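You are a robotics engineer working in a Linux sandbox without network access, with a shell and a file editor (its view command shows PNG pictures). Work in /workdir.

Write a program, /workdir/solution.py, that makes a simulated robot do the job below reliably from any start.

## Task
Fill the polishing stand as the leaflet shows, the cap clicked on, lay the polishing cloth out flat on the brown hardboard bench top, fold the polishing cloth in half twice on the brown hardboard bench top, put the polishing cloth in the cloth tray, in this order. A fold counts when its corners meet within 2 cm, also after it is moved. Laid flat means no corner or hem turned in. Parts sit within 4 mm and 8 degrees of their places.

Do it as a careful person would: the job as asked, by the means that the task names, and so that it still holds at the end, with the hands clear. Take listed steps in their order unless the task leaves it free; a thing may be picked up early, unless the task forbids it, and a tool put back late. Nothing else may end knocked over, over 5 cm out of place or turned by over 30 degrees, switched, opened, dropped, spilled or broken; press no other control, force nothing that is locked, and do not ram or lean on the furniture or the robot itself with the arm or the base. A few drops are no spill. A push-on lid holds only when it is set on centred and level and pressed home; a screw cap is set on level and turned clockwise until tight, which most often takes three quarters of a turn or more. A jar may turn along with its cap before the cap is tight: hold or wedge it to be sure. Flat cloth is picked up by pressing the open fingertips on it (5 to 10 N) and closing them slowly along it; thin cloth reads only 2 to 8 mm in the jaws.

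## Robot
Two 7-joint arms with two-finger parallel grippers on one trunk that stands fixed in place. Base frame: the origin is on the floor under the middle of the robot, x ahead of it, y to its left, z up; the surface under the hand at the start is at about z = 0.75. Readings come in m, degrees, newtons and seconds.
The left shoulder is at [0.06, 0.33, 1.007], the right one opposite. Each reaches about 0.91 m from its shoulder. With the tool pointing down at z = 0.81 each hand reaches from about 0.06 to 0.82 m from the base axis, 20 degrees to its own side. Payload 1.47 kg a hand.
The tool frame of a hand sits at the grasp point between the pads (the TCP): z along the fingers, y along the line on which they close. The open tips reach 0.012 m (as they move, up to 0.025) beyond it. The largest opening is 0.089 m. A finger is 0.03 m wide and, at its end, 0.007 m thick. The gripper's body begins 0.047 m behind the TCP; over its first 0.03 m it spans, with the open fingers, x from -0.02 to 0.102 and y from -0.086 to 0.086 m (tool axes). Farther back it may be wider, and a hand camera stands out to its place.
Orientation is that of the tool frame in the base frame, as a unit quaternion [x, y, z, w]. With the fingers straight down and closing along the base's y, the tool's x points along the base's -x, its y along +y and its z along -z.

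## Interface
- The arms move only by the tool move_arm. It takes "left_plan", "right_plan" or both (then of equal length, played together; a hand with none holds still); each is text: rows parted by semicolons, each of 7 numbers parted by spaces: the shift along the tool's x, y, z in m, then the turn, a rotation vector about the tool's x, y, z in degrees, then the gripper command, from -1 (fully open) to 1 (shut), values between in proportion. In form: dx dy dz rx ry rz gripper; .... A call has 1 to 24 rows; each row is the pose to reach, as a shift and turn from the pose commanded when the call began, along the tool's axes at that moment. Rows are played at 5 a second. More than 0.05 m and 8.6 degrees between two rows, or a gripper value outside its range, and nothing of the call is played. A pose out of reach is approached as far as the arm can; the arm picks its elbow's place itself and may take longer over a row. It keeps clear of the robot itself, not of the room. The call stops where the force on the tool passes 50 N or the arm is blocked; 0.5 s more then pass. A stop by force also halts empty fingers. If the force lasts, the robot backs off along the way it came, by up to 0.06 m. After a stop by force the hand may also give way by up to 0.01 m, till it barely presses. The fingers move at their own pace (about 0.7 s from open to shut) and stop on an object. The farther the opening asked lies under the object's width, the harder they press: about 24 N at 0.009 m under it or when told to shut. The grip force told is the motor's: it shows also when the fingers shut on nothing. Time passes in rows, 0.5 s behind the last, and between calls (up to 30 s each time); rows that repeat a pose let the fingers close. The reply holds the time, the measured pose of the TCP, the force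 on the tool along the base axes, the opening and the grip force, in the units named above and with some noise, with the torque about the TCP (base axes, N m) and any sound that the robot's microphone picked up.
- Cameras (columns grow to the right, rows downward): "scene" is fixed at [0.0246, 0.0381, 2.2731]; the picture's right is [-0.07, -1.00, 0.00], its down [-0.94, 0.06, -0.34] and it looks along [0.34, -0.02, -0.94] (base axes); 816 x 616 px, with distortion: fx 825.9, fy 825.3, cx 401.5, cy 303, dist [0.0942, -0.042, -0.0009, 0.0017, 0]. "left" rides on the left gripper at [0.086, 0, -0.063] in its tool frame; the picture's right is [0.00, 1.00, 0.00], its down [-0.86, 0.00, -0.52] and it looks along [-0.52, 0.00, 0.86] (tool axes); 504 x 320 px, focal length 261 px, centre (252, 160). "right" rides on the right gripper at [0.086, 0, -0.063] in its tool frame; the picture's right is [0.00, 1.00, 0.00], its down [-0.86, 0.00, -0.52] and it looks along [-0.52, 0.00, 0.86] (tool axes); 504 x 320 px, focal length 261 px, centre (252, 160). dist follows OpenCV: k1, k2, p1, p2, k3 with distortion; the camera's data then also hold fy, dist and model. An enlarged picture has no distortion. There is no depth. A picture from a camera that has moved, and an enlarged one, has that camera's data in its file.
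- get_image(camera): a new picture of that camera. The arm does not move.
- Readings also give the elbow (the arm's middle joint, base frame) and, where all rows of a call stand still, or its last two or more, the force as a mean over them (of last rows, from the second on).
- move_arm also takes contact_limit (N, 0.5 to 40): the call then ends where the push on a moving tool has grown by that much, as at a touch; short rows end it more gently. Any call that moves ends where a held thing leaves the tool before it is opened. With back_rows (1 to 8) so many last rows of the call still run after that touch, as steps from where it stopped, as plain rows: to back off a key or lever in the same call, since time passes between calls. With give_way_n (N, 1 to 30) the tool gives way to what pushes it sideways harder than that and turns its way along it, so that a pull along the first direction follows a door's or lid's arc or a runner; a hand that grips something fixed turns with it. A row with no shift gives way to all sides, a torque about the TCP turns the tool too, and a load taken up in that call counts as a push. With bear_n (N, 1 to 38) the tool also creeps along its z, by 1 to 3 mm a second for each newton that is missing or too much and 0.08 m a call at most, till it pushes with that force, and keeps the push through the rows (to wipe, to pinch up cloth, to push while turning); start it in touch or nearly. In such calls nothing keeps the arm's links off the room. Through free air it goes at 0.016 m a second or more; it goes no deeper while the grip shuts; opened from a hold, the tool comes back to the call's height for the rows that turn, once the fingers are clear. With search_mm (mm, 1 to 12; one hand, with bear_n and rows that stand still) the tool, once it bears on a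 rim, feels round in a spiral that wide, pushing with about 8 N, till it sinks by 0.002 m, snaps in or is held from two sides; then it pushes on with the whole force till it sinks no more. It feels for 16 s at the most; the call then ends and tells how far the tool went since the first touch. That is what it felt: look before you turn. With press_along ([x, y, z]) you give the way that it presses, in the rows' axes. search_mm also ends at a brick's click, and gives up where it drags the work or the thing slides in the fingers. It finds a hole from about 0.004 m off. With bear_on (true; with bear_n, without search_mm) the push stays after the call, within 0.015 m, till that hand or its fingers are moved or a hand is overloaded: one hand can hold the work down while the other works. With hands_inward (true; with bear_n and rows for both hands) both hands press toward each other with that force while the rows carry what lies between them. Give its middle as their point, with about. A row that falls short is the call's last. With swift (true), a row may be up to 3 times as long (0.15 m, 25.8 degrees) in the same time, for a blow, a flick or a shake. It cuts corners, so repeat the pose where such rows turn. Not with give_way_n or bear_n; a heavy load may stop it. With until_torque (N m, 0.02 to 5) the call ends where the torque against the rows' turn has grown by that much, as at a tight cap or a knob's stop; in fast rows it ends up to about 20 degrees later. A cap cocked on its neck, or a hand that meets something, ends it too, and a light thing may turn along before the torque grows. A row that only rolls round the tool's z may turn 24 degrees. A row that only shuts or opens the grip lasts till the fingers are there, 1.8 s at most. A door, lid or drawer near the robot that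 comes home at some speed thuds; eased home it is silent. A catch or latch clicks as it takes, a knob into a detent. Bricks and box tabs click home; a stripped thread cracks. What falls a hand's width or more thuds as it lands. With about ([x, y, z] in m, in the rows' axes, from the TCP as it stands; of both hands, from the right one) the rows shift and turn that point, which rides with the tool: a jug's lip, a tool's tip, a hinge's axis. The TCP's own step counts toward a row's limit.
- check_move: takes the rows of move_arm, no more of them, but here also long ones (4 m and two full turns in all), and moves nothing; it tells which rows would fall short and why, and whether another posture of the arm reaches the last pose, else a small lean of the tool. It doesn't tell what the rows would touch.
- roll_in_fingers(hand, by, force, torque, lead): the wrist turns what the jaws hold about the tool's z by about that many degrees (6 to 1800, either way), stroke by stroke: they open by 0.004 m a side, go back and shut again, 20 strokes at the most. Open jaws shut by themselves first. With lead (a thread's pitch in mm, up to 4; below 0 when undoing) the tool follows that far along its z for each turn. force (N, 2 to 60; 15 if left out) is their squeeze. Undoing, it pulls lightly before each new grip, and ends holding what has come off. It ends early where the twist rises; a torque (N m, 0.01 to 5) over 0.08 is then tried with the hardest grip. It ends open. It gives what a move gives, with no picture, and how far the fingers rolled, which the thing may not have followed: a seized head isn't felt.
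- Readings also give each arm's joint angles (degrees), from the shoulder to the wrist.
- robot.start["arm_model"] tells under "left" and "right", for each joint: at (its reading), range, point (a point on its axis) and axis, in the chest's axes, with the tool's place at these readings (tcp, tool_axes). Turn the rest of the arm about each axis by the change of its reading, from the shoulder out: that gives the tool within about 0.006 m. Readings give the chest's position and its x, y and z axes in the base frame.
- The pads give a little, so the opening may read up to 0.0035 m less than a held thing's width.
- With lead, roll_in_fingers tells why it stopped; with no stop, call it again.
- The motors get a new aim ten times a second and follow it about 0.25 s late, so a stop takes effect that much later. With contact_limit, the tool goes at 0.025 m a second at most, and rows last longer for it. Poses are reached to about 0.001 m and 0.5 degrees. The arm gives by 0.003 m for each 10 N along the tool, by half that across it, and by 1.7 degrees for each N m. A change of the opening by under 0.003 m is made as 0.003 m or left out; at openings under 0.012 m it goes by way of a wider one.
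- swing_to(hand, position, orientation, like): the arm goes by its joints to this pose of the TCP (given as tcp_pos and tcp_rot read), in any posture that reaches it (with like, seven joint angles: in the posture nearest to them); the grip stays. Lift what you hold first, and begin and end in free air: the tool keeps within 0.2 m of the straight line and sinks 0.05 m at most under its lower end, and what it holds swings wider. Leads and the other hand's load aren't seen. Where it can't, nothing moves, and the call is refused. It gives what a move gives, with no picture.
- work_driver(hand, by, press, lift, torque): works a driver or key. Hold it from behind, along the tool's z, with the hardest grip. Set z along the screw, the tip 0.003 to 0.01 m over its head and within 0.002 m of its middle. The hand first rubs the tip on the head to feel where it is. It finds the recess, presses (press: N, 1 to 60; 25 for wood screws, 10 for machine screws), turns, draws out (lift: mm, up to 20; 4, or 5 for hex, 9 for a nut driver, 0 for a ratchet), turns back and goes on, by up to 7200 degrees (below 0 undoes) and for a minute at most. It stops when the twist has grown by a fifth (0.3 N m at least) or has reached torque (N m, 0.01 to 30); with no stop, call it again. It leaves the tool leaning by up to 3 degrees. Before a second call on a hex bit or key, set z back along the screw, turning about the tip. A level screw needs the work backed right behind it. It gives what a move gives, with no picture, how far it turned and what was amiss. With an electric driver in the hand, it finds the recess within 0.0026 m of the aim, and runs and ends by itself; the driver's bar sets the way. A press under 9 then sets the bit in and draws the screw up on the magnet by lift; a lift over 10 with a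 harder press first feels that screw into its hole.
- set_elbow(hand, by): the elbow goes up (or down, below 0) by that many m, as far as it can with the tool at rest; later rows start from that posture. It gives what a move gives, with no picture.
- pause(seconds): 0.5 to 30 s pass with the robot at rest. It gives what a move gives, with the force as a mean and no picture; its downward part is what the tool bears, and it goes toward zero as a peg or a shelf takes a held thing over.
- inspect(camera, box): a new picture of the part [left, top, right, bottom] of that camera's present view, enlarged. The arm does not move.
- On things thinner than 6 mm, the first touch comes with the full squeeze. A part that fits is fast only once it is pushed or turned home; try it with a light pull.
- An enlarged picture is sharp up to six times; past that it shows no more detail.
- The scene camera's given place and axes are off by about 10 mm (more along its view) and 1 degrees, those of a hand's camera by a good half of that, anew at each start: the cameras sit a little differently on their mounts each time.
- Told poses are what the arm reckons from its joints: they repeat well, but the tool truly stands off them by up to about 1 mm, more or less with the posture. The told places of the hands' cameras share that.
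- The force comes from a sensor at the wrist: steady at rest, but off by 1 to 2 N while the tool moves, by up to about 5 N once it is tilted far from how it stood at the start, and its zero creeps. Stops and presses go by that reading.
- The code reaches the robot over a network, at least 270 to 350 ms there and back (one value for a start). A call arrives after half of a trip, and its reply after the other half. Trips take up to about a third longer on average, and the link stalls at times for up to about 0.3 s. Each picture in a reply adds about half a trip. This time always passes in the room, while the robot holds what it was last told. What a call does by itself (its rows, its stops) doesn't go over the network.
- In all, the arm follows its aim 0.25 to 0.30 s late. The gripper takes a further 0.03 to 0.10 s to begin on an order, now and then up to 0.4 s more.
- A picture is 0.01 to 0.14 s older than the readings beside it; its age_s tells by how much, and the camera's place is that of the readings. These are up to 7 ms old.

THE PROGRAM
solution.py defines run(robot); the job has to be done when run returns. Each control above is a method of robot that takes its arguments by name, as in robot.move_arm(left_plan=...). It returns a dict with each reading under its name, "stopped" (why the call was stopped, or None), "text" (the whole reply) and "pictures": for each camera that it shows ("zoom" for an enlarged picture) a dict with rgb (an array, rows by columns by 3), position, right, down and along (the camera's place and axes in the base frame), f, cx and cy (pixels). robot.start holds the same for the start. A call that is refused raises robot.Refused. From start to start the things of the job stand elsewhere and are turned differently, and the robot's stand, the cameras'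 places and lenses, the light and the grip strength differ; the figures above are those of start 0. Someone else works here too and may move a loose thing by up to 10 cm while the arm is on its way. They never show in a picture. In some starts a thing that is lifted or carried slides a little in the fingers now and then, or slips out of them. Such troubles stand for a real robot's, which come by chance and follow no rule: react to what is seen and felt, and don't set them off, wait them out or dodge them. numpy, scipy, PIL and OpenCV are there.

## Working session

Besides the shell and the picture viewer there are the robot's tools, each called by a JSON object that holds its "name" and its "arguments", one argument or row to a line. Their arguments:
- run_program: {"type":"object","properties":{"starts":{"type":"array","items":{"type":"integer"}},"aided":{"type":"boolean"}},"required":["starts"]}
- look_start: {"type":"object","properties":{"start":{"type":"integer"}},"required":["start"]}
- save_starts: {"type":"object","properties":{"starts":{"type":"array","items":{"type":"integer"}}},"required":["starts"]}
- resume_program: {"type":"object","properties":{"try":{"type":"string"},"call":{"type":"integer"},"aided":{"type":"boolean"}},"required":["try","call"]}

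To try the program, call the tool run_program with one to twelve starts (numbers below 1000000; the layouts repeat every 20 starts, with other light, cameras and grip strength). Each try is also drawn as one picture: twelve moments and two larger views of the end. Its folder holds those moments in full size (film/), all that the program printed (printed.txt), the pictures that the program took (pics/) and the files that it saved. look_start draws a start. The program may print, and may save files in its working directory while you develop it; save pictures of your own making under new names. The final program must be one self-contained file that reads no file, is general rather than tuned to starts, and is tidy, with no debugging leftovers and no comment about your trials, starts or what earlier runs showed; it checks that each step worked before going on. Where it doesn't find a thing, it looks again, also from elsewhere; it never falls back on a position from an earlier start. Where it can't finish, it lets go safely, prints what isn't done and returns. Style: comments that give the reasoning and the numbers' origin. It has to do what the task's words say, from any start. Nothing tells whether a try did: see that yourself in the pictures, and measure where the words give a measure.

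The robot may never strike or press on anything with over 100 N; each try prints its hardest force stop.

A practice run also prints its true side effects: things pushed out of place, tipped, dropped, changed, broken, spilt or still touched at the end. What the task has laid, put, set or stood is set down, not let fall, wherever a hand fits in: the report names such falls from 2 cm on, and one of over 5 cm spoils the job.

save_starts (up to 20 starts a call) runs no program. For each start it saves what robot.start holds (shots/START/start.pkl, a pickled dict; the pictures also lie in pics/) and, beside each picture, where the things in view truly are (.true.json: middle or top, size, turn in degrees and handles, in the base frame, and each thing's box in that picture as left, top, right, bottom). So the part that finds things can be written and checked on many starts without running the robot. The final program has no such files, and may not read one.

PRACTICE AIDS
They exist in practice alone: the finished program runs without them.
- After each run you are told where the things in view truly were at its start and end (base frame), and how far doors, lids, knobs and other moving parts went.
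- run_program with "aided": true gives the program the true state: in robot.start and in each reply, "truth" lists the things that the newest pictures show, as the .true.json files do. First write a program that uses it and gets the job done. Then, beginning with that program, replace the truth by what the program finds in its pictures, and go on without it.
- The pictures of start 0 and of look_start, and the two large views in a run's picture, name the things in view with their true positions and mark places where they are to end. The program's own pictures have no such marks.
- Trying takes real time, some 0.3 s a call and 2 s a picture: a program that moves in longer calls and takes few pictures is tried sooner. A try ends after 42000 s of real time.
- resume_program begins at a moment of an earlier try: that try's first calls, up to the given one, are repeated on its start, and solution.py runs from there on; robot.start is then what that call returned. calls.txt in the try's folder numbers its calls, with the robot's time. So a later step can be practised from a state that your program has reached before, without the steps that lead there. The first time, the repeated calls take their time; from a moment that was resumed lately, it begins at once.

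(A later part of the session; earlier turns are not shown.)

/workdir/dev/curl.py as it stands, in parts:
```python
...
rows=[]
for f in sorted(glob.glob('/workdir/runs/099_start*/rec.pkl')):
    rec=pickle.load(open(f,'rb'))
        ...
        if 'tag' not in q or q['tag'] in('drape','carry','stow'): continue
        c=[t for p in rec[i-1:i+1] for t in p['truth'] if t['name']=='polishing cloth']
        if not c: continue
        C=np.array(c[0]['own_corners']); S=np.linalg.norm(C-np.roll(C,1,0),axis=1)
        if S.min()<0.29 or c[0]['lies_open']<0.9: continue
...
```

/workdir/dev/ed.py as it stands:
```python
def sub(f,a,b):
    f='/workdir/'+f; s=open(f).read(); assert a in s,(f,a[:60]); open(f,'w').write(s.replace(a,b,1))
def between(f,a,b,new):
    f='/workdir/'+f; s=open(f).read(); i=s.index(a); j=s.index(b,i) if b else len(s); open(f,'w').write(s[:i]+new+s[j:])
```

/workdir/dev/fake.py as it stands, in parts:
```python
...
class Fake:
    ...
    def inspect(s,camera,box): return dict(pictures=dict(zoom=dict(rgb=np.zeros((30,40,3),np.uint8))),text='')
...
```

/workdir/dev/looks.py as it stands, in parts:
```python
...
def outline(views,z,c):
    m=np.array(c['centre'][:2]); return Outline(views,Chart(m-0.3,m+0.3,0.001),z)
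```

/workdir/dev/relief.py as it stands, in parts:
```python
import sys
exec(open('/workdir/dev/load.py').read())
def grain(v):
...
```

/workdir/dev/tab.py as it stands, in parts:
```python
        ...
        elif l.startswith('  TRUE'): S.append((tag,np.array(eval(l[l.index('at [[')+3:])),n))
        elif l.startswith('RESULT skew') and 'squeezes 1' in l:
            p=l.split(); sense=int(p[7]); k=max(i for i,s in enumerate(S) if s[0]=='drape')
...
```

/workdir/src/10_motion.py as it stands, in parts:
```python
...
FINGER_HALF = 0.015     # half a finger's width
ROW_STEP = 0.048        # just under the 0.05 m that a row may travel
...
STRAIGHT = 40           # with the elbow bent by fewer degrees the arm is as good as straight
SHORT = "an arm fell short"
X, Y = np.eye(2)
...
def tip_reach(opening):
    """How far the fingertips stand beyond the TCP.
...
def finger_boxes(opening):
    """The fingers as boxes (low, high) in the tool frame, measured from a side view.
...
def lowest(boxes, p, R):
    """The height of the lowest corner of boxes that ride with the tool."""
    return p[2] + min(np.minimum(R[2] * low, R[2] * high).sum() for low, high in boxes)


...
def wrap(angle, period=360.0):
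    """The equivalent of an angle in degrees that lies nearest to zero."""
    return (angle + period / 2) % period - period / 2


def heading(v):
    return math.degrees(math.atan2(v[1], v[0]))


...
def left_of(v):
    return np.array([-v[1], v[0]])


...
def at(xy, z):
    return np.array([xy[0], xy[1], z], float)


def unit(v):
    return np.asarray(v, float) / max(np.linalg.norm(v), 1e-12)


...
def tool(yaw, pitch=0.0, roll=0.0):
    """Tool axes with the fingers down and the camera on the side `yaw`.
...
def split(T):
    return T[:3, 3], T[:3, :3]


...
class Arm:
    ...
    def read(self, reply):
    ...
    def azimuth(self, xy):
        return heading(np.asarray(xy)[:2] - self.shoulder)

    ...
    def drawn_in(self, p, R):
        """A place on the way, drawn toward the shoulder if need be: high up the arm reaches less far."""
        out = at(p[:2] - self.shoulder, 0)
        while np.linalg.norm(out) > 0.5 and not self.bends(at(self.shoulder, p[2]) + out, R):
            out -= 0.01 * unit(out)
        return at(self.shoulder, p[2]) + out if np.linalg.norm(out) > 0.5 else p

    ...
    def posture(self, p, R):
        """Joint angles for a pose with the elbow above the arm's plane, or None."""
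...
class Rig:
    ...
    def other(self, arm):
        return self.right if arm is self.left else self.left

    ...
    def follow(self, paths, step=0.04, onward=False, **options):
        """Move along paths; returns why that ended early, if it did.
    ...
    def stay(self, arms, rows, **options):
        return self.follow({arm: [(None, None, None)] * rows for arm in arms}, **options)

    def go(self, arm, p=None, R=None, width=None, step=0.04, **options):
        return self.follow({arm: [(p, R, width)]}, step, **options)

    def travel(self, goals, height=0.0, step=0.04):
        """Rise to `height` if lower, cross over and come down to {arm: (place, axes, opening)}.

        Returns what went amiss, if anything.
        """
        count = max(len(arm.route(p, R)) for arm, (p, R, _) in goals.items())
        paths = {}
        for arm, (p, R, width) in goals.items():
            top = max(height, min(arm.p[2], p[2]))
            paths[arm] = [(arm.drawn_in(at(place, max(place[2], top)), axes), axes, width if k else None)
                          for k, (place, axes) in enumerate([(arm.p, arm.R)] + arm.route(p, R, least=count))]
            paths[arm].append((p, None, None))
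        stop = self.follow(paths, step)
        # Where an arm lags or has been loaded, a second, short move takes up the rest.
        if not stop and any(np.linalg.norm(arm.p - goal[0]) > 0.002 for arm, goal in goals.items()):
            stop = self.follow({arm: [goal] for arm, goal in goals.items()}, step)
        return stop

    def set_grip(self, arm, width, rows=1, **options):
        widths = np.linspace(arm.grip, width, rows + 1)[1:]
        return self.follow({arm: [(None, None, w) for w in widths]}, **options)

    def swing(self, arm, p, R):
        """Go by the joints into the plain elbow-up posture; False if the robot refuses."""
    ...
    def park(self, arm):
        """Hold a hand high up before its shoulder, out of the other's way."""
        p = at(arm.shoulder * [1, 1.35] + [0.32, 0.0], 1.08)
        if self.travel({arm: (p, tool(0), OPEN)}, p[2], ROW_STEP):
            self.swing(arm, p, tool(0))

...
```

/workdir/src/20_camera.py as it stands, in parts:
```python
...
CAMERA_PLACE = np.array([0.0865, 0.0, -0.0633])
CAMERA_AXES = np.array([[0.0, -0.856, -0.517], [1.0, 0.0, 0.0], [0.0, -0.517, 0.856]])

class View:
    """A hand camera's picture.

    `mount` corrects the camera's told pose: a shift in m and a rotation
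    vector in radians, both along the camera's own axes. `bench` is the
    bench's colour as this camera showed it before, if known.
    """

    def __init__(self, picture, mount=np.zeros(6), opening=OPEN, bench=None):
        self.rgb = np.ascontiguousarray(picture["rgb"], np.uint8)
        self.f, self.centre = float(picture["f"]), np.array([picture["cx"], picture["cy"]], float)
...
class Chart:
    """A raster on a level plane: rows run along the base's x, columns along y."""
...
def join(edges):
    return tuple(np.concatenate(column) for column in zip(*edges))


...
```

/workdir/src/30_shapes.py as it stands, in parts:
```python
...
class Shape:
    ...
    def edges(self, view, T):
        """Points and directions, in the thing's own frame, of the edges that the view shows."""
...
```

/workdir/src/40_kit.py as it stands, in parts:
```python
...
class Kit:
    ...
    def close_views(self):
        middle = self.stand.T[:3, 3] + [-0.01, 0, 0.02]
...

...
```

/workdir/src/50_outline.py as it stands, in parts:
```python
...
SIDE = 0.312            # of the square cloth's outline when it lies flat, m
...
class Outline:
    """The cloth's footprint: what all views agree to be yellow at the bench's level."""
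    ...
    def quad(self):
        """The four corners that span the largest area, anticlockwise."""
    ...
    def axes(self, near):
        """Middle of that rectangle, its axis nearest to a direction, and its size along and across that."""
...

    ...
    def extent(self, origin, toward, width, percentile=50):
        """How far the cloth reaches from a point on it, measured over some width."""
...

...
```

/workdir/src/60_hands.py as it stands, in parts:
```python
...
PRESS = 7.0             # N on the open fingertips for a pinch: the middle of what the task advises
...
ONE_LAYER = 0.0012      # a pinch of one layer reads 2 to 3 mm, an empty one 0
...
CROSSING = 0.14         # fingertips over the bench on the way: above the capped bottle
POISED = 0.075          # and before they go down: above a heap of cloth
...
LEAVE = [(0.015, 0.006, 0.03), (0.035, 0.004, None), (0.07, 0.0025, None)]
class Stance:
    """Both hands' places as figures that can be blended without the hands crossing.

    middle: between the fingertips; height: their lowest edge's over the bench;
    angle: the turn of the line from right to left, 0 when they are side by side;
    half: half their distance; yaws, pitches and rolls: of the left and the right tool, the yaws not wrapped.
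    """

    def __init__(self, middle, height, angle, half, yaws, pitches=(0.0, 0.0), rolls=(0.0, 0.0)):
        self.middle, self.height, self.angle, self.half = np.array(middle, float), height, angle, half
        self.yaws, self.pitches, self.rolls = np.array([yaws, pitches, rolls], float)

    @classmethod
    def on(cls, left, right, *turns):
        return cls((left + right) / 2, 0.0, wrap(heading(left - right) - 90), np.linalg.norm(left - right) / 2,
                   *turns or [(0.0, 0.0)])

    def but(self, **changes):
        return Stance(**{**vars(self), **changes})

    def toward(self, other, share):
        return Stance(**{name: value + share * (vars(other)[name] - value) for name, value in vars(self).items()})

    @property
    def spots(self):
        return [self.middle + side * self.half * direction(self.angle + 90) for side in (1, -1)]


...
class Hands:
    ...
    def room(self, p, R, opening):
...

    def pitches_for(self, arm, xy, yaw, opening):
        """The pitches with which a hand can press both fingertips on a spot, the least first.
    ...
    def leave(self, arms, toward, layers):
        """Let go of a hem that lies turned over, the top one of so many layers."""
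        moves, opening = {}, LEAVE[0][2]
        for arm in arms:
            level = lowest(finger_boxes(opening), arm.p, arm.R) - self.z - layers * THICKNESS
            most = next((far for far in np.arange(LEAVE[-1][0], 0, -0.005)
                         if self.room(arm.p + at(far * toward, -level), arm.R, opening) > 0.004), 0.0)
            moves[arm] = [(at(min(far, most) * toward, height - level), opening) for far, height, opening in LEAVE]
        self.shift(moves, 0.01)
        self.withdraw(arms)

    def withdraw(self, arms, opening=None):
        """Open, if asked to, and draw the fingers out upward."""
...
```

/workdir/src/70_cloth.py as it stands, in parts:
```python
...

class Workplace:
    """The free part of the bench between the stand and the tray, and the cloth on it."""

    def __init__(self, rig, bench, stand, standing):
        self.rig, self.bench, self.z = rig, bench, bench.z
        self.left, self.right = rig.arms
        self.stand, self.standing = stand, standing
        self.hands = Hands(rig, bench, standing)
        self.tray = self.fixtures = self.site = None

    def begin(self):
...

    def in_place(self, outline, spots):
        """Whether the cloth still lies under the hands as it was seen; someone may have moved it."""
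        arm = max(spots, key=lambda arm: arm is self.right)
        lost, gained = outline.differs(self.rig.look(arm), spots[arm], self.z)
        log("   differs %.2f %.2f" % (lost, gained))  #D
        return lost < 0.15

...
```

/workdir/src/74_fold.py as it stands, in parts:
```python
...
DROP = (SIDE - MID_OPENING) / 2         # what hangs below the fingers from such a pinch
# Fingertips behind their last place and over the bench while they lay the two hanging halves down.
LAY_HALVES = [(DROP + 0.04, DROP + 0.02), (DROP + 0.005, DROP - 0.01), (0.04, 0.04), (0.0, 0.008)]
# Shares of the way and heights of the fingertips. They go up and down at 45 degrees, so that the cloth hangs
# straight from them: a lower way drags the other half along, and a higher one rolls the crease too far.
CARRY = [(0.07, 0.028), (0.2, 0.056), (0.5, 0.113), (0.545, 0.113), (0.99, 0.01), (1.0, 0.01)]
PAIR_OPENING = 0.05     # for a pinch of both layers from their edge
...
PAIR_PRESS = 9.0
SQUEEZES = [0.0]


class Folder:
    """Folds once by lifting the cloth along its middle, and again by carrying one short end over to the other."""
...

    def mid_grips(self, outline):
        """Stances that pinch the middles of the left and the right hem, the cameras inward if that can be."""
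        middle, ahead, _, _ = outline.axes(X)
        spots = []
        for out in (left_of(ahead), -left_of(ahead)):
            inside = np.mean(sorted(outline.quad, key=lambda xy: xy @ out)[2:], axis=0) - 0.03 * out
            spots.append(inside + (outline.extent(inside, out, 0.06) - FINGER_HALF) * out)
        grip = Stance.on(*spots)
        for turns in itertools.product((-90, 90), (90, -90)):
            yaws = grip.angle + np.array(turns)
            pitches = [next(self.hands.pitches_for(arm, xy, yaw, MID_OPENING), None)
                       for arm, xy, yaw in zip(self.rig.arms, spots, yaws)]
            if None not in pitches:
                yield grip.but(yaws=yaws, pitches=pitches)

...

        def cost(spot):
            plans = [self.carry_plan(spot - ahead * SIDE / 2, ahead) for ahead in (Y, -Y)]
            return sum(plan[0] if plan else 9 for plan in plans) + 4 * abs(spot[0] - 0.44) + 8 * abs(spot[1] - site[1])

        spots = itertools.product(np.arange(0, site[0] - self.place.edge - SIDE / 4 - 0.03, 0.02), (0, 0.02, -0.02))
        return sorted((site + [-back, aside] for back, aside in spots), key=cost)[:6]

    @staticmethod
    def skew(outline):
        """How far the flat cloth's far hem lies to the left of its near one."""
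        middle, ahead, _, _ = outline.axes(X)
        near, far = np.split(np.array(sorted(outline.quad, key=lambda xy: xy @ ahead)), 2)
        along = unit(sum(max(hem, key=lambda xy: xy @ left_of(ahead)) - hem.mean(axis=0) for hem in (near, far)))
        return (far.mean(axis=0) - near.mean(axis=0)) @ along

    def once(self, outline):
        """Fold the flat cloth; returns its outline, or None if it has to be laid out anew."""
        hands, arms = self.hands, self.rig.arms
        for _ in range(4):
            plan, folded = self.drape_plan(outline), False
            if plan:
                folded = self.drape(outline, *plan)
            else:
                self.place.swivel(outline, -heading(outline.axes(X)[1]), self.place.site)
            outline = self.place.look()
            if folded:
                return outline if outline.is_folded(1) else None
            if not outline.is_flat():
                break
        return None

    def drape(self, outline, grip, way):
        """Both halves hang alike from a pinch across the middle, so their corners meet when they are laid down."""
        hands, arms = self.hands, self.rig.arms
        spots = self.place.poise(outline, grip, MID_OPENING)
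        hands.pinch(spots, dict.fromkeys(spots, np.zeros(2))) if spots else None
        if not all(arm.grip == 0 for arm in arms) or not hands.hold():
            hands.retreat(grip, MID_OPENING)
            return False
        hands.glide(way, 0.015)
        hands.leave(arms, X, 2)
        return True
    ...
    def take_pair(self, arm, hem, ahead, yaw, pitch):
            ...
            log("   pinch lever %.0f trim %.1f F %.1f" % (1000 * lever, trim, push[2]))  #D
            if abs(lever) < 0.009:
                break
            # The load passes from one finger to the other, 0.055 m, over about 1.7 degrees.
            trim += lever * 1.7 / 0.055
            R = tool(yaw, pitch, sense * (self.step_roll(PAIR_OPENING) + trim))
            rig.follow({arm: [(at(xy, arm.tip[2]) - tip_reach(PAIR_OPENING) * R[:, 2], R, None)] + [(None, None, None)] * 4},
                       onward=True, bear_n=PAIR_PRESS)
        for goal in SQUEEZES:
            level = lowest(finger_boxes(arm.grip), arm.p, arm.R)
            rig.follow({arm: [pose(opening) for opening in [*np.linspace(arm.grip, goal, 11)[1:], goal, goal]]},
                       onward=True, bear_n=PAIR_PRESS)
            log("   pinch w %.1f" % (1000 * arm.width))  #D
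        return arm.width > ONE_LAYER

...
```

```bash
cd /workdir && grep -E "^site|^tray" runs/099_start128/log.txt | head -3; sed -n '126,134p' runs/099_start128/log.txt | cut -c1-150; sed -n '272,285p' runs/099_start128/calls.txt | cut -c1-260; python3 - <<'EOF'
import pickle
s=pickle.load(open('/workdir/shots/0/start.pkl','rb'))
for k in('left','right'): print(k,s['arm_model'][k]['range'],s['arm_model'][k]['axis'][0])
EOF
grep -E "^site" runs/099_start122/log.txt; grep -B12 "STOP call 487" runs/099_start122/log.txt | cut -c1-150|head -8; grep -h "SHORT" runs/099_start*/log.txt runs/061_start*/log.txt | grep -o "(row [0-9]*: [a-z0-9 ]*" | sed 's/row [0-9]*//' | sort | uniq -c
```

```text
tray [ 0.4564 -0.073 ] -2.3074281527792198 0.8092120448281803
site [0.5255 0.2291] [-0.02  0.02] -0.46682357588831336
tray [ 0.4579 -0.073 ] -1.7292277902572741 0.7399047893244128
  carry [0.444 0.066] [0.444  0.3861] left (-7.105427357601002e-15, 0)
   differs 0.02 0.00
   pinch lever 7 trim 0.0 F 9.4
   pinch w 7.6
   T lift w 7.6 tip [-225.    1.] [[-259, -48, 42], [1, -77, 6], [3, -80, 8], [-262, -51, 65]]
   T last w 7.6 tip [-40.   0.] [[-69, -63, 10], [7, -76, 6], [8, -79, 8], [-69, -62, 33]]
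LOOK carry t=619 n=255 r=25 area 0.261 sides 161 158 160 156 diag 223 226 box 165 160 wav 3 whole True flat False flaws 1.9 1.0 1.0 0.8
  TRUE open 0.27 top 18 sides 14 3 6 10 diag 14 5 at [[75, 69, 15], [77, 77, 4], [79, 79, 6], [74, 75, 7]]
  GAPS carry #12 half False quarter True [ 3.  5.  6. 10. 14. 14.] xy [ 3.  4.  6.  6.  8. 11.]
272 652.5 s get_image
273 654.9 s move_arm
274 657.8 s move_arm
275 658.9 s move_arm
276 660.1 s move_arm
277 661.1 s move_arm
278 662.3 s move_arm
279 662.6 s get_image
280 664.6 s move_arm
281 665.9 s move_arm
282 667.1 s move_arm
283 668.3 s move_arm
284 669.5 s move_arm
285 671.4 s move_arm
left [[-175.0, 175.0], [-116.0, 118.0], [-175.0, 175.0], [-3.0, 181.0], [-175.0, 175.0], [-95.0, 178.0], [-175.0, 175.0]] [0.0, 0.0, -1.0]
right [[-175.0, 175.0], [-116.0, 118.0], [-175.0, 175.0], [-3.0, 181.0], [-175.0, 175.0], [-95.0, 178.0], [-175.0, 175.0]] [0.0, 0.0, 1.0]
site [0.435 0.055] [-0.01  -0.005] -0.1495624008028816
  TRUE open 0.83 top 27 sides 243 313 168 297 diag 357 372 at [[148, -137, 1], [162, 105, 9], [-148, 63, 1], [-146, -103, 27]]
  spread sense -1 angle -3 stuck 0 edge 0 [-85.3423  85.2563] [0. 0.] [0.5783 0.1867] [ 0.5659 -0.0651] deep [11, 10]
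   differs 0.00 0.02
   landed l h 1.1 F 9 r h 1.5 F 8
   pinch l w 3.6 r w 5.9
   taut at 256 pull 1.7 w 3.6 2.9
   laid None 0.0036 0.0029
LOOK spread t=1161 n=482 r=52 area 0.901 sides 272 312 306 315 diag 414 438 box 320 310 wav 24 whole True flat False flaws 1.1 1.1 2.0 2.1
    103 (: joint 1 at its end 
    366 (: the arm is stretched
     15 (: the arm would meet the other arm
      5 (: the arm would meet the robot
```

```bash
cd /workdir && for f in runs/099_start*/log.txt runs/061_start*/log.txt; do n=$(grep -c "joint 1 at" $f); m=$(grep -c "stretched" $f); k=$(grep -c "would meet" $f); [ $((n+m+k)) -gt 0 ] && echo $f $n $m $k; done; for f in runs/099_start*/log.txt; do awk '/SHORT.*(stretched|meet)/{if(!s){print FILENAME": "substr(p,1,110); print "      "substr($0,1,14) substr($0,index($0,"(row"),70)}; s=1; next} {s=0; if($0!~/TRUE|differs|GAPS/) p=$0}' $f; done | sed 's/runs.099_start//; s/.log.txt//' | head -60
```

```text
runs/099_start120/log.txt 0 25 0
runs/099_start128/log.txt 47 50 0
runs/099_start129/log.txt 0 0 5
runs/099_start133/log.txt 22 29 0
runs/099_start134/log.txt 0 12 0
runs/099_start135/log.txt 2 15 0
runs/099_start137/log.txt 22 10 0
runs/099_start138/log.txt 0 90 0
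runs/061_start103/log.txt 10 0 0
runs/061_start106/log.txt 0 67 0
runs/061_start108/log.txt 0 65 15
runs/061_start109/log.txt 0 3 0
120:   found bottle [0.393  0.403  0.7887] 0.75 tilt 0
         SHORT 0.115(row 17: the arm is stretched; short by 0.022 m and 0.0 degrees)']
120:    HEARD call 43 thud ['heard: thud']
         SHORT 0.017(row 1: the arm is stretched; short by 0.017 m and 0.0 degrees)']
120:    HEARD call 59 thud ['heard: thud']
         SHORT 0.018(row 1: the arm is stretched; short by 0.018 m and 0.0 degrees)']
120:    pinch l w 2.4 r w 4.3
         SHORT 0.054(row 2: the arm is stretched; short by 0.008 m and 0.0 degrees)']
128:    laid None 0.0029 0.0032
         SHORT 0.052(row 3: the arm is stretched; short by 0.003 m and 0.0 degrees)']
128:    pinch l w 13.0 r w 14.0
         SHORT 0.040(row 3: the arm is stretched; short by 0.007 m and 0.0 degrees)']
128:    laid None 0.0032 0.0025
         SHORT 0.057(row 3: the arm is stretched; short by 0.009 m and 0.0 degrees)']
128:    pinch l w 1.4 r w 2.5
         SHORT 0.053(row 2: the arm is stretched; short by 0.008 m and 0.0 degrees)']
128:    laid None 0.0029 0.0014
         SHORT 0.053(row 3: the arm is stretched; short by 0.005 m and 0.0 degrees)']
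128:    laid None 0.0025 0.0025
         SHORT 0.054(row 3: the arm is stretched; short by 0.005 m and 0.0 degrees)']
128:    laid None 0.0029 0.0025
         SHORT 0.053(row 3: the arm is stretched; short by 0.005 m and 0.0 degrees)']
128:    pinch l w 4.0 r w 3.2
         SHORT 0.014(row 5: the arm is stretched; short by 0.007 m and 0.0 degrees)']
128:    laid None 0.0029 0.0032
         SHORT 0.050(row 4: the arm is stretched; short by 0.009 m and 0.0 degrees)']
128:    laid None 0.0014 0.0025
         SHORT 0.052(row 3: the arm is stretched; short by 0.005 m and 0.0 degrees)']
128:    laid None 0.0029 0.0022
         SHORT 0.052(row 3: the arm is stretched; short by 0.004 m and 0.0 degrees)']
128:    laid None 0.0025 0.0025
         SHORT 0.053(row 3: the arm is stretched; short by 0.004 m and 0.0 degrees)']
129:    swivelled left -180 [-0.04  0.01] None [ 2.4 -1.   6.6]
         SHORT 0.018(row 15: the arm would meet the robot's body; short by 0.001 m and 5.0
133:    STOP call 33 stopped in row 4 (left hand): the held thing left the tool; the commanded pose is now the meas
         SHORT 0.097(row 17: the arm is stretched; short by 0.011 m and 0.0 degrees)']
134:   found brown bar [0.4836 0.4568 0.7799] 0.79 tilt 0
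         SHORT 0.118(row 17: the arm is stretched; short by 0.024 m and 0.0 degrees)']
134:    HEARD call 58 thud ['heard: thud']
         SHORT 0.018(row 1: the arm is stretched; short by 0.018 m and 0.0 degrees)']
135:   found brown bar [0.2802 0.4501 0.78  ] 0.74 tilt 0
         SHORT 0.069(row 17: the arm is stretched; short by 0.029 m and 0.0 degrees)']
137:   found brown bar [0.5863 0.3591 0.7805] 0.79 tilt 0
         SHORT 0.219(row 16: the arm is stretched; short by 0.032 m and 0.0 degrees)']
138:    STOP call 43 stopped in row 2 (left hand): the force on the tool passed its limit at 50 N (the readings are
         SHORT 0.235(row 17: the arm is stretched; short by 0.025 m and 0.0 degrees)']
138:    laid None 0.0023 0.004
         SHORT 0.047(row 4: the arm is stretched; short by 0.005 m and 0.0 degrees)']
138:    laid None 0.0023 0.0027
         SHORT 0.039(row 5: the arm is stretched; short by 0.005 m and 0.0 degrees)']
138:    laid None 0.0027 0.0023
         SHORT 0.026(row 7: the arm is stretched; short by 0.008 m and 0.0 degrees)']
138:    laid None 0.0023 0.0048
         SHORT 0.045(row 5: the arm is stretched; short by 0.01 m and 0.0 degrees)']
138:    laid None 0.004 0.0023
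         SHORT 0.034(row 6: the arm is stretched; short by 0.008 m and 0.0 degrees)']
138:    laid None 0.0027 0.0023
         SHORT 0.027(row 7: the arm is stretched; short by 0.009 m and 0.0 degrees)']
138:    laid None 0.0023 0.0027
         SHORT 0.026(row 7: the arm is stretched; short by 0.008 m and 0.0 degrees)']
```

```bash
cd /workdir && for f in runs/099_start{128,133,135,137}/log.txt runs/061_start103/log.txt; do awk '/SHORT.*(joint 1)/{if(!s){print FILENAME": "substr(p,1,130); print "      "substr($0,1,26) substr($0,index($0,"(row"),150)}; s=1; next} {if(s&&$0!~/SHORT/) print "    -> " substr($0,1,100); s=0; if($0!~/TRUE|differs|GAPS/) p=$0}' $f; done | sed 's/runs.099_start//; s/.log.txt//' | awk 'NR<=6 || NR>24' | cut -c1-200
```

```text
128:   stow spin 180 pitch 0 turn -28
         SHORT 0.084 ['right han(row 10: joint 1 at its end (1 is at the shoulder); short by 0.015 m and 4.0 degrees)']
    ->    differs 0.00 0.02
128:   stow spin 180 pitch 0 turn -28
         SHORT 0.103 ['right han(row 5: joint 1 at its end (1 is at the shoulder); short by 0.009 m and 0.0 degrees)']
    ->    no landing an arm fell short [-0.2 -0.8  0.8]
128:    no landing an arm fell short [ 0.  -0.8  0.5]
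         SHORT 0.014 ['right han(row 5: joint 1 at its end (1 is at the shoulder); short by 0.014 m and 0.0 degrees)']
    -> tray [ 0.4586 -0.0765] -1.1769058475646104 0.64794736137521
128:   stow spin 180 pitch 0 turn -27
         SHORT 0.085 ['right han(row 10: joint 1 at its end (1 is at the shoulder); short by 0.016 m and 5.0 degrees)']
    ->    differs 0.00 0.01
128:   stow spin 180 pitch 0 turn -27
         SHORT 0.105 ['right han(row 5: joint 1 at its end (1 is at the shoulder); short by 0.01 m and 0.0 degrees)']
    ->    no landing an arm fell short [-0.1 -0.8  0.4]
128:    no landing an arm fell short [-0.1 -0.8  0.4]
         SHORT 0.016 ['right han(row 5: joint 1 at its end (1 is at the shoulder); short by 0.017 m and 0.0 degrees)']
    -> tray [ 0.4583 -0.0728] -2.0024022579411906 0.813580325068717
133:    pinch r w 1.9
         SHORT 0.107 ['right han(row 9: joint 1 at its end (1 is at the shoulder); short by 0.023 m and 0.0 degrees)']
    ->    taut at 295 pull 0.1 w 2.6 0.6
133:   spread sense -1 angle 33 stuck 1 edge 0 [  7.2453 -96.8365] [0. 0.] [0.4145 0.2528] [0.5282 0.0796] deep [37, 14]
         SHORT 0.050 ['right han(row 17: joint 1 at its end (1 is at the shoulder); short by 0.008 m and 0.0 degrees)']
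    ->    differs 0.01 0.01
133:    pinch l w 2.6 r w 3.8
         SHORT 0.247 ['right han(row 5: joint 1 at its end (1 is at the shoulder); short by 0.016 m and 1.0 degrees)']
    ->    taut at 194 pull 19.0 w 3.2 3.8
133:    taut at 194 pull 19.0 w 3.2 3.8
         SHORT 0.251 ['right han(row 3: joint 1 at its end (1 is at the shoulder); short by 0.014 m and 1.0 degrees)']
    ->    laid an arm fell short 0.0026 0.0038
133:    pinch l w 4.8 r w 1.9
         SHORT 0.052 ['right han(row 11: joint 1 at its end (1 is at the shoulder); short by 0.015 m and 0.0 degrees)']
    ->    taut at 282 pull 1.5 w 4.8 1.9
133:    taut at 282 pull 1.5 w 4.8 1.9
         SHORT 0.432 ['right han(row 2: joint 1 at its end (1 is at the shoulder); short by 0.021 m and 0.0 degrees)']
    ->    laid None 0.0048 0.0019
135:    pinch l w 1.7 r w 2.3
         SHORT 0.073 ['right han(row 18: joint 1 at its end (1 is at the shoulder); short by 0.01 m and 1.0 degrees)']
    ->    taut at 289 pull 1.6 w 1.7 2.3
135:    taut at 289 pull 1.6 w 1.7 2.3
         SHORT 0.436 ['right han(row 2: joint 1 at its end (1 is at the shoulder); short by 0.01 m and 2.0 degrees)']
    ->    laid None 0.0017 0.0023
137:    pinch l w 3.6 r w 12.0
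         SHORT 0.281 ['left hand(row 4: joint 1 at its end (1 is at the shoulder); short by 0.014 m and 2.0 degrees)']
    ->    taut at 249 pull 1.5 w 2.1 4.7
137:   spread sense -1 angle -84 stuck 0 edge 0 [7.8127 7.9926] [0. 0.] [0.6827 0.0024] [ 0.4321 -0.0255] deep [19, 7]
         SHORT 0.111 ['left hand(row 9: joint 1 at its end (1 is at the shoulder); short by 0.027 m and 1.0 degrees)']
    ->    poised an arm fell short
137:    failed left right
         SHORT 0.075 ['left hand(row 1: joint 1 at its end (1 is at the shoulder); short by 0.01 m and 0.0 degrees)']
    -> LOOK spread t=1426 n=506 r=57 area 0.880 sides 318 276 290 286 diag 413 414 box 284 317 wav 7 whole 
runs/061_start103:    pinch l w 6.8 r w 6.8
         SHORT 0.204 ['right han(row 5: joint 1 at its end (1 is at the shoulder); short by 0.009 m and 0.0 degrees)']
    ->    taut at 195 pull 1.7 w 4.0 2.4
runs/061_start103:    taut at 195 pull 1.7 w 4.0 2.4
         SHORT 0.347 ['right han(row 2: joint 1 at its end (1 is at the shoulder); short by 0.016 m and 2.0 degrees)']
    ->    laid an arm fell short 0.004 0.0024
```

```bash
cd /workdir && cat dev/ed.py dev/build.py && cp -r src dev/src_bak_0130 && cat dev/fake4.py | head -50
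```

```text
def sub(f,a,b):
    f='/workdir/'+f; s=open(f).read(); assert a in s,(f,a[:60]); open(f,'w').write(s.replace(a,b,1))
def between(f,a,b,new):
    f='/workdir/'+f; s=open(f).read(); i=s.index(a); j=s.index(b,i) if b else len(s); open(f,'w').write(s[:i]+new+s[j:])
"""build.py [exp/file.py ...]: join the sources (and an experiment) into solution.py; lines ending in #D are for experiments only"""
import sys,glob,re
parts=[open(f).read().strip('\n') for f in sorted(glob.glob('/workdir/src/*.py'))]
if len(sys.argv)>1:
    parts.append(open('/workdir/dev/debug.py').read())
    parts+= [open(f).read() for f in sys.argv[1:]]
else:
    parts=['\n'.join(l for l in p.split('\n') if not l.rstrip().endswith('#D')) for p in parts]
open('/workdir/solution.py','w').write('\n\n\n'.join(parts).rstrip('\n')+'\n')
compile(open('/workdir/solution.py').read(),'solution.py','exec')
exec(open('/workdir/dev/fake2.py').read().split("if __name__")[0])
for n in map(int,sys.argv[1:]):
    log=lambda *a:None
    c=setup(n); home(c); fo=Folder(c); o=Syn(c.site,0.156,0.156,3); t=time.process_time(); res=[]
    log=lambda *a:res.append(a)
    p=fo.drape_plan(o)
    if not p: print(n,'NO',c.site); continue
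    spot=c.site+res[-1][1]; P=[fo.carry_plan(spot-a*SIDE/2,a) for a in(Y,-Y)]
    print(n,'site',c.site.round(2),'spot',spot.round(2),res[-1][2:],[q and (round(q[0],2),q[1].name,round(q[2]),q[3]) for q in P],'cpu %.1f'%(time.process_time()-t))
```

```bash
cd /workdir && cat > /tmp/e.py <<'EOF'
exec(open('/workdir/dev/ed.py').read())
# motion: recovery of a wound-up shoulder, enlarged views
sub('src/10_motion.py','''        stop = self.follow(paths, step)
        # Where an arm lags''','''        stop = self.follow(paths, step)
        for arm, (p, R, _) in goals.items():
            # Rows can wind the first joint up to its end at 175 degrees; only a swing undoes that.
            if stop == SHORT and abs(arm.joints[0]) > 170:
                log("   wound up", arm.name, arm.joints)  #D
                self.go(arm, arm.drawn_in(at(arm.p, max(arm.p[2], SWING_HEIGHT)), arm.R))
                if self.swing(arm, arm.drawn_in(at(p, max(p[2], SWING_HEIGHT)), R), R):
                    stop = None
        # Where an arm lags''')
sub('src/10_motion.py','''SHORT = "an arm''','''SWING_HEIGHT = 0.98     # a swing may sink by 0.05 m and still passes over all that stands on the bench
SHORT = "an arm''')
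s=open('/workdir/src/10_motion.py').read()
s+='''
    def zoom(self, arm, point):
        """A view of a place, enlarged five times."""
        local = (point - arm.p - arm.R @ CAMERA_PLACE) @ arm.R @ CAMERA_AXES
        half = PICTURE // 10
        middle = np.clip(FOCAL * local[:2] / local[2] + PICTURE / 2, half, PICTURE - half).astype(int)
        reply = self.robot.inspect(camera=arm.name, box=[int(x) for x in (*middle - half, *middle + half)])
        return View(reply["pictures"]["zoom"], arm.mount, arm.width, arm.bench)
'''
open('/workdir/src/10_motion.py','w').write(s)
sub('src/20_camera.py','''

class View:''','''PICTURE, FOCAL = np.array([504, 320]), 261


class View:''')
sub('src/60_hands.py','''            most = next((far for far in np.arange(LEAVE[-1][0], 0, -0.005)
                         if self.room(arm.p + at(far * toward, -level), arm.R, opening) > 0.004), 0.0)''',
'''            most = next((far for far in np.arange(LEAVE[-1][0], 0, -0.005)
                         if self.room(arm.p + at(far * toward, -level), arm.R, opening) > 0.004
                         and arm.posture(arm.p + at(far * toward, 0.04), arm.R) is not None), 0.0)''')
# outline: hems
sub('src/50_outline.py','''    @property
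    def sides(self):''','''    def hem(self, start, toward, near, far):
        """A point and the direction of the edge between two corners, fitted from `near` to `far` from the first."""
        along = unit(toward - start)
        ahead, aside = (self.points - start) @ along, (self.points - start) @ left_of(along)
        stretch = (ahead > near) & (ahead < far) & (np.abs(aside) < 0.03)
        if stretch.sum() < 10:
            return start, along
        slope, offset = np.polyfit(ahead[stretch], aside[stretch], 1)
        return start + offset * left_of(along), unit(along + slope * left_of(along))

    @cached_property
    def apexes(self):
        """Where the four corners would lie if they were not curled: a curl reaches 0.04 m along the edges."""
        apexes = []
        for k, corner in enumerate(self.quad):
            (a, u), (b, v) = [self.hem(corner, self.quad[(k + step) % 4], 0.04, 0.12) for step in (1, -1)]
            apexes.append(a + u * np.linalg.lstsq(np.c_[u, -v], b - a, rcond=None)[0][0])
        return np.array(apexes)

    @property
    def sides(self):''')
# workplace: close views and the ruck
sub('src/70_cloth.py','''    def in_place(self''','''    def close_views(self, arm, spots):
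        """Enlarged views of each spot from where a hand's camera is and from two places beside that."""
        start, outward = arm.p, Y if arm is self.left else -Y
        views = []
        for shift in (0 * X, 0.06 * X + 0.05 * outward, 0.1 * outward - 0.02 * X):
            if shift.any():
                self.rig.go(arm, start + at(shift, 0), step=0.03)
            views.append([self.rig.zoom(arm, at(xy, self.z + 0.01)) for xy in spots])
        return list(zip(*views))

    def ruck(self, outline, tip, out, level):
        """Bend a curled-up corner the other way by pushing it up into an arch; pressing alone does not undo a curl.

        `tip` is where it belongs, `out` the way it points and `level` the height it would lie at.
        """
        rig, hands = self.rig, self.hands
        inset, opening, closed, reopen = RUCK
        spot = tip - (inset + opening / 2) * out
        run_in = spot - 0.015 * out
        options = []
        for arm, side in itertools.product(rig.arms, (90, -90)):
            twist = wrap(heading(out) + side - arm.azimuth(spot))
            yaw = arm.azimuth(spot) + twist
            pitches = set.intersection(*[set(hands.pitches_for(arm, xy, yaw, opening)) for xy in (spot, run_in)])
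            options += [(abs(pitch) / 15 + np.linalg.norm(spot - arm.shoulder) + abs(twist) / 500, arm, tool(yaw, pitch))
                        for pitch in pitches]
        if not options:
            log("  no way to ruck")  #D
            return
        _, arm, R = min(options, key=lambda option: option[0])

        def pose(xy, height, width=opening):
            p = at(xy - tip_reach(width) * R[:2, 2], 0)
            return at(p, height - lowest(finger_boxes(width), p, R)), R, width

        rig.park(rig.other(arm))
        rig.travel({arm: pose(run_in, self.z + POISED)}, self.z + CROSSING, ROW_STEP)
        # Coming in low from behind lays a steep tip outward; from above it might be turned in.
        if (self.in_place(outline, {arm: spot}) and not
                rig.follow({arm: [pose(xy, level + 0.004) for xy in (run_in, spot)]}, 0.01, onward=True)):
            rig.stay([arm], 6, onward=True, bear_n=PRESS)
            level = lowest(finger_boxes(opening), arm.p, arm.R)
            widths = [*np.linspace(opening, closed, 6)[1:], closed] + reopen * [*np.linspace(closed, opening, 6)[1:], opening]
            rig.follow({arm: [pose(spot - out * (opening - width) / 2, level, width) for width in widths]},
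                       onward=True, bear_n=PRESS)
        hands.withdraw([arm])

    def in_place(self''')
sub('src/70_cloth.py','''

class Workplace:''','''RUCK = [0.008, 0.05, 0.025, 1]


class Workplace:''')
# fold
between('src/74_fold.py','# Fingertips behind their last','# Shares of the way','''# Fingertips behind their last place and over the bench while they lay the two hanging halves down.
# The low hems are first dragged for some centimetres, lest one that curls forward be rolled under.
LAY_HALVES = [(DROP + 0.075, DROP + 0.02), (DROP + 0.06, DROP + 0.002), (DROP - 0.005, DROP - 0.025), (0.04, 0.04), (0.0, 0.008)]
LEAD = 0.003            # by so much the bottom layer is to stand out under the top one where both are pinched
''')
sub('src/74_fold.py','SQUEEZES = [0.0]\n','')
between('src/74_fold.py','    def mid_grips','        grip = Stance.on(*spots)','''    @staticmethod
    def leads(outline):
        """By how much a fold would leave the bottom layer standing out, at the left and at the right end."""
        _, ahead, _, _ = outline.axes(X)
        leads = []
        ends = [sorted(sorted(outline.quad, key=lambda xy: xy @ out)[2:], key=lambda xy: xy @ ahead)
                for out in (left_of(ahead), -left_of(ahead))]
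        across = unit(np.mean(ends[0], axis=0) - np.mean(ends[1], axis=0))
        for (near, far), out in zip(ends, (across, -across)):
            _, along = outline.hem(near, far, 0.05, SIDE - 0.05)
            leads.append(along @ out * SIDE / 2)
        return leads

    def mid_grips(self, outline):
        """Stances that pinch the middles of the left and the right hem, the cameras inward if that can be.

        Where the bottom layer would stand out at neither end, a slightly slanted crease makes it do so.
        """
        middle, ahead, _, _ = outline.axes(X)
        leads = self.leads(outline)
        slant = np.clip(LEAD - max(leads), 0, LEAD) * (1 if leads[0] > leads[1] else -1)
        spots = []
        for side in (1, -1):
            out = side * left_of(ahead)
            inside = np.mean(sorted(outline.apexes, key=lambda xy: xy @ out)[2:], axis=0) - 0.03 * out + side * slant * ahead
            spots.append(inside + (outline.extent(inside, out, 0.06) - FINGER_HALF) * out)
''')
between('src/74_fold.py','        for goal in SQUEEZES:','        return arm.width > ONE_LAYER','''        level = lowest(finger_boxes(arm.grip), arm.p, arm.R)
        rig.follow({arm: [pose(opening) for opening in [*np.linspace(arm.grip, 0, 11)[1:], 0, 0]]},
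                   onward=True, bear_n=PAIR_PRESS)
        log("   pinch w %.1f" % (1000 * arm.width))  #D
''')
EOF
python3 /tmp/e.py && cat > /tmp/t.py <<'EOF'
exec(open('/workdir/dev/load.py').read())
def log(*a): pass
import re
# leads against what the folds gave
for f in sorted(glob.glob('/workdir/runs/099_start*/rec.pkl')):
    rec=pickle.load(open(f,'rb')); L=[l for l in open(f.replace('rec.pkl','log.txt')) if l.startswith('RESULT')]
    T=[i for i,q in enumerate(rec) if 'tag' in q]; k=0
    for a,b in zip(T,T[1:]):
        if rec[b]['tag']!='drape': continue
        q=rec[a]; views=[View(p['pic'],p['mount'],p['w'],p['bench']) for p in rec[a-1:a+1]]
        o=Outline(views,Chart(q['site']-0.3,q['site']+0.3,0.001),q['z'])
        if rec[b] is not None and k<len(L):
            c=[t for p in rec[a-1:a+1] for t in p['truth'] if t['name']=='polishing cloth'][0]; C=np.array(c['own_corners'])
            e=[min(np.linalg.norm(C[:,:2]-x,axis=1)) for x in o.apexes]; z=[C[np.linalg.norm(C[:,:2]-x,axis=1).argmin(),2] for x in o.apexes]
            print(f.split('start')[1][:3],'leads %4.1f %4.1f'%tuple(1000*np.array(Folder.leads(o))),re.sub(r' lift.*GAP',' G',L[k].strip()[7:].replace('squeezes','sq'))[:58].ljust(58),' '.join('%.0f/%.0f'%(1000*a,1000*b-750) for a,b in zip(e,z))); k+=1
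EOF
python3 /tmp/t.py
```

```text
120 leads -0.6 -0.6 skew -4.1 out L-5 R7 sense 1 sq 1 pinch 8.0 G 21 ok True # 1/1 8/11 1/9 7/7
120 leads  2.3 -3.2 skew 9.3 out L6 R-6 sense -1 sq 1 pinch 8.0 G 12 ok True # 3/2 4/1 9/9 2/7
120 leads  6.0 -6.4 skew 12.3 out L9 R-2 sense -1 sq 1 pinch 8.0 G 41 ok True  15/20 4/2 1/1 2/1
121 leads -8.0 -2.9 skew -5.4 out L0 R10 sense 1 sq 1 pinch 7.7 G 22 ok True # 6/1 11/10 3/1 1/1
121 leads  2.2 -1.0 skew 2.1 out L-0 R3 sense 1 sq 1 pinch 14.4 G 187 ok False 7/1 7/3 1/1 4/1
121 leads  2.4 -0.3 skew 4.1 out L8 R-4 sense -1 sq 1 pinch 8.4 G 12 ok True # 3/5 8/12 6/1 1/8
122 leads -2.1  1.7 skew -2.4 out L-1 R4 sense 1 sq 1 pinch 7.6 G 6 ok True #5 4/1 2/1 6/6 5/1
122 leads -0.4  1.3 skew -0.7 out L-1 R-1 sense -1 sq 2 pinch 12.8 G 23 ok Tru 2/1 3/1 1/1 13/11
122 leads  0.6  5.1 skew -6.5 out L-3 R4 sense 1 sq 1 pinch 7.9 G 8 ok True #2 5/1 2/3 2/1 9/18
122 leads  3.3 -2.5 skew 7.7 out L9 R-3 sense -1 sq 1 pinch 7.9 G 34 ok True # 10/21 5/1 5/1 5/1
122 leads -7.7  4.0 skew -7.0 out L-4 R11 sense 1 sq 1 pinch 7.6 G 14 ok True  4/6 7/6 6/6 1/1
122 leads -3.0  2.8 skew -8.9 out L-21 R11 sense 1 sq 1 pinch 7.9 G 42 ok True 9/18 3/5 9/16 7/6
128 leads -0.8 -1.5 skew 4.0 out L7 R-1 sense -1 sq 1 pinch 7.6 G 14 ok True # 7/11 4/7 7/8 4/5
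128 leads  2.6 -2.7 skew 4.9 out L7 R-2 sense -1 sq 1 pinch 7.6 G 28 ok True # 12/15 8/9 11/1 3/2
128 leads  1.5  1.5 skew -0.6 out L1 R4 sense 1 sq 1 pinch 7.6 G 16 ok True #4 5/7 2/1 4/1 2/1
129 leads -0.9  1.7 skew -3.6 out L2 R1 sense -1 sq 2 pinch 14.0 G 181 ok Fals 9/1 6/11 3/1 8/2
133 leads  1.8 -5.1 skew 8.4 out L12 R-6 sense -1 sq 1 pinch 8.3 G 29 ok True  14/22 4/1 8/1 8/14
133 leads -2.1  5.8 skew -13.2 out L-31 R4 sense 1 sq 1 pinch 8.3 G 58 ok True 5/2 8/1 5/1 11/14
133 leads  2.2 -3.6 skew 8.6 out L12 R-3 sense -1 sq 1 pinch 8.0 G 18 ok True  4/1 6/1 4/1 10/11
133 leads -1.4 -0.7 skew -3.8 out L-3 R6 sense 1 sq 1 pinch 7.0 G 16 ok True # 10/1 4/8 5/10 4/1
134 leads -0.6 -1.0 skew -2.5 out L-2 R3 sense 1 sq 2 pinch 13.3 G 191 ok Fals 1/1 6/1 4/11 7/10
134 leads -4.3  5.1 skew -9.6 out L-8 R8 sense 1 sq 1 pinch 8.0 G 14 ok True # 11/18 5/1 11/16 3/1
134 leads  4.4 -6.3 skew 12.0 out L10 R-1 sense -1 sq 1 pinch 8.0 G 17 ok True 1/1 4/1 1/1 5/1
134 leads -0.2  0.1 skew 1.0 out L-3 R2 sense 1 sq 1 pinch 7.7 G 44 ok True #3 8/14 4/7 5/11 4/1
134 leads -2.9  0.2 skew -5.3 out L-4 R3 sense 1 sq 2 pinch 12.3 G 13 ok True  5/1 5/3 6/1 3/1
134 leads -1.3  2.0 skew 2.6 out L6 R3 sense -1 sq 1 pinch 8.0 G 22 ok True #5 5/1 4/1 6/8 1/8
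135 leads  0.1 -1.1 skew -3.5 out L-1 R0 sense 1 sq 1 pinch 3.2 G 32 ok True # 3/5 5/1 2/1 4/1
135 leads  0.3 -0.4 skew 0.3 out L2 R-1 sense -1 sq 2 pinch 12.4 G 15 ok True  4/1 10/10 4/1 3/1
135 leads -1.2  0.6 skew 6.6 out L3 R-4 sense -1 sq 1 pinch 3.6 G 32 ok True # 12/20 1/4 6/1 5/6
135 leads  2.3 -4.0 skew 12.6 out L10 R-4 sense -1 sq 1 pinch 6.3 G 20 ok True 13/17 2/1 14/17 5/7
136 leads  1.5 -0.1 skew 1.8 out L6 R2 sense -1 sq 2 pinch 13.6 G 169 ok False 9/14 1/3 4/10 4/4
136 leads -0.5  2.2 skew -2.9 out L-4 R-36 sense -1 sq 1 pinch 6.8 G 57 ok Tru 7/3 20/24 4/6 1/3
137 leads  4.1  4.7 skew -3.4 out L-2 R9 sense 1 sq 1 pinch 8.3 G 29 ok True # 3/6 10/6 3/1 5/5
138 leads  0.2 -0.6 skew -0.2 out L-3 R4 sense 1 sq 2 pinch 7.6 G 22 ok True # 2/1 3/2 4/5 1/1
138 leads  1.7 -2.9 skew 9.2 out L7 R-7 sense -1 sq 1 pinch 7.6 G 10 ok True # 4/1 10/14 5/1 7/1
138 leads  3.0 -5.9 skew 8.0 out L4 R-0 sense -1 sq 2 pinch 7.1 G 17 ok True # 3/1 8/14 3/6 2/7
138 leads  2.7 -5.0 skew 12.7 out L7 R-7 sense -1 sq 1 pinch 6.1 G 50 ok True  4/1 3/1 18/11 5/1
139 leads -2.0  2.0 skew -6.9 out L-2 R6 sense 1 sq 1 pinch 7.3 G 7 ok True #4 5/2 2/3 6/3 0/1
139 leads  3.7 -2.1 skew 8.3 out L10 R-3 sense -1 sq 1 pinch 7.7 G 16 ok True  13/9 5/3 3/1 2/1
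139 leads  1.2  0.5 skew 1.8 out L5 R-6 sense -1 sq 1 pinch 7.3 G 15 ok True # 8/11 4/1 9/1 6/3
139 leads -2.0 -0.1 skew -1.3 out L5 R-1 sense -1 sq 2 pinch 11.5 G 26 ok True 8/14 4/1 10/5 6/9
139 leads -2.8 -0.2 skew -9.9 out L-2 R4 sense 1 sq 1 pinch 6.3 G 31 ok True # 6/4 7/1 10/1 5/1
```

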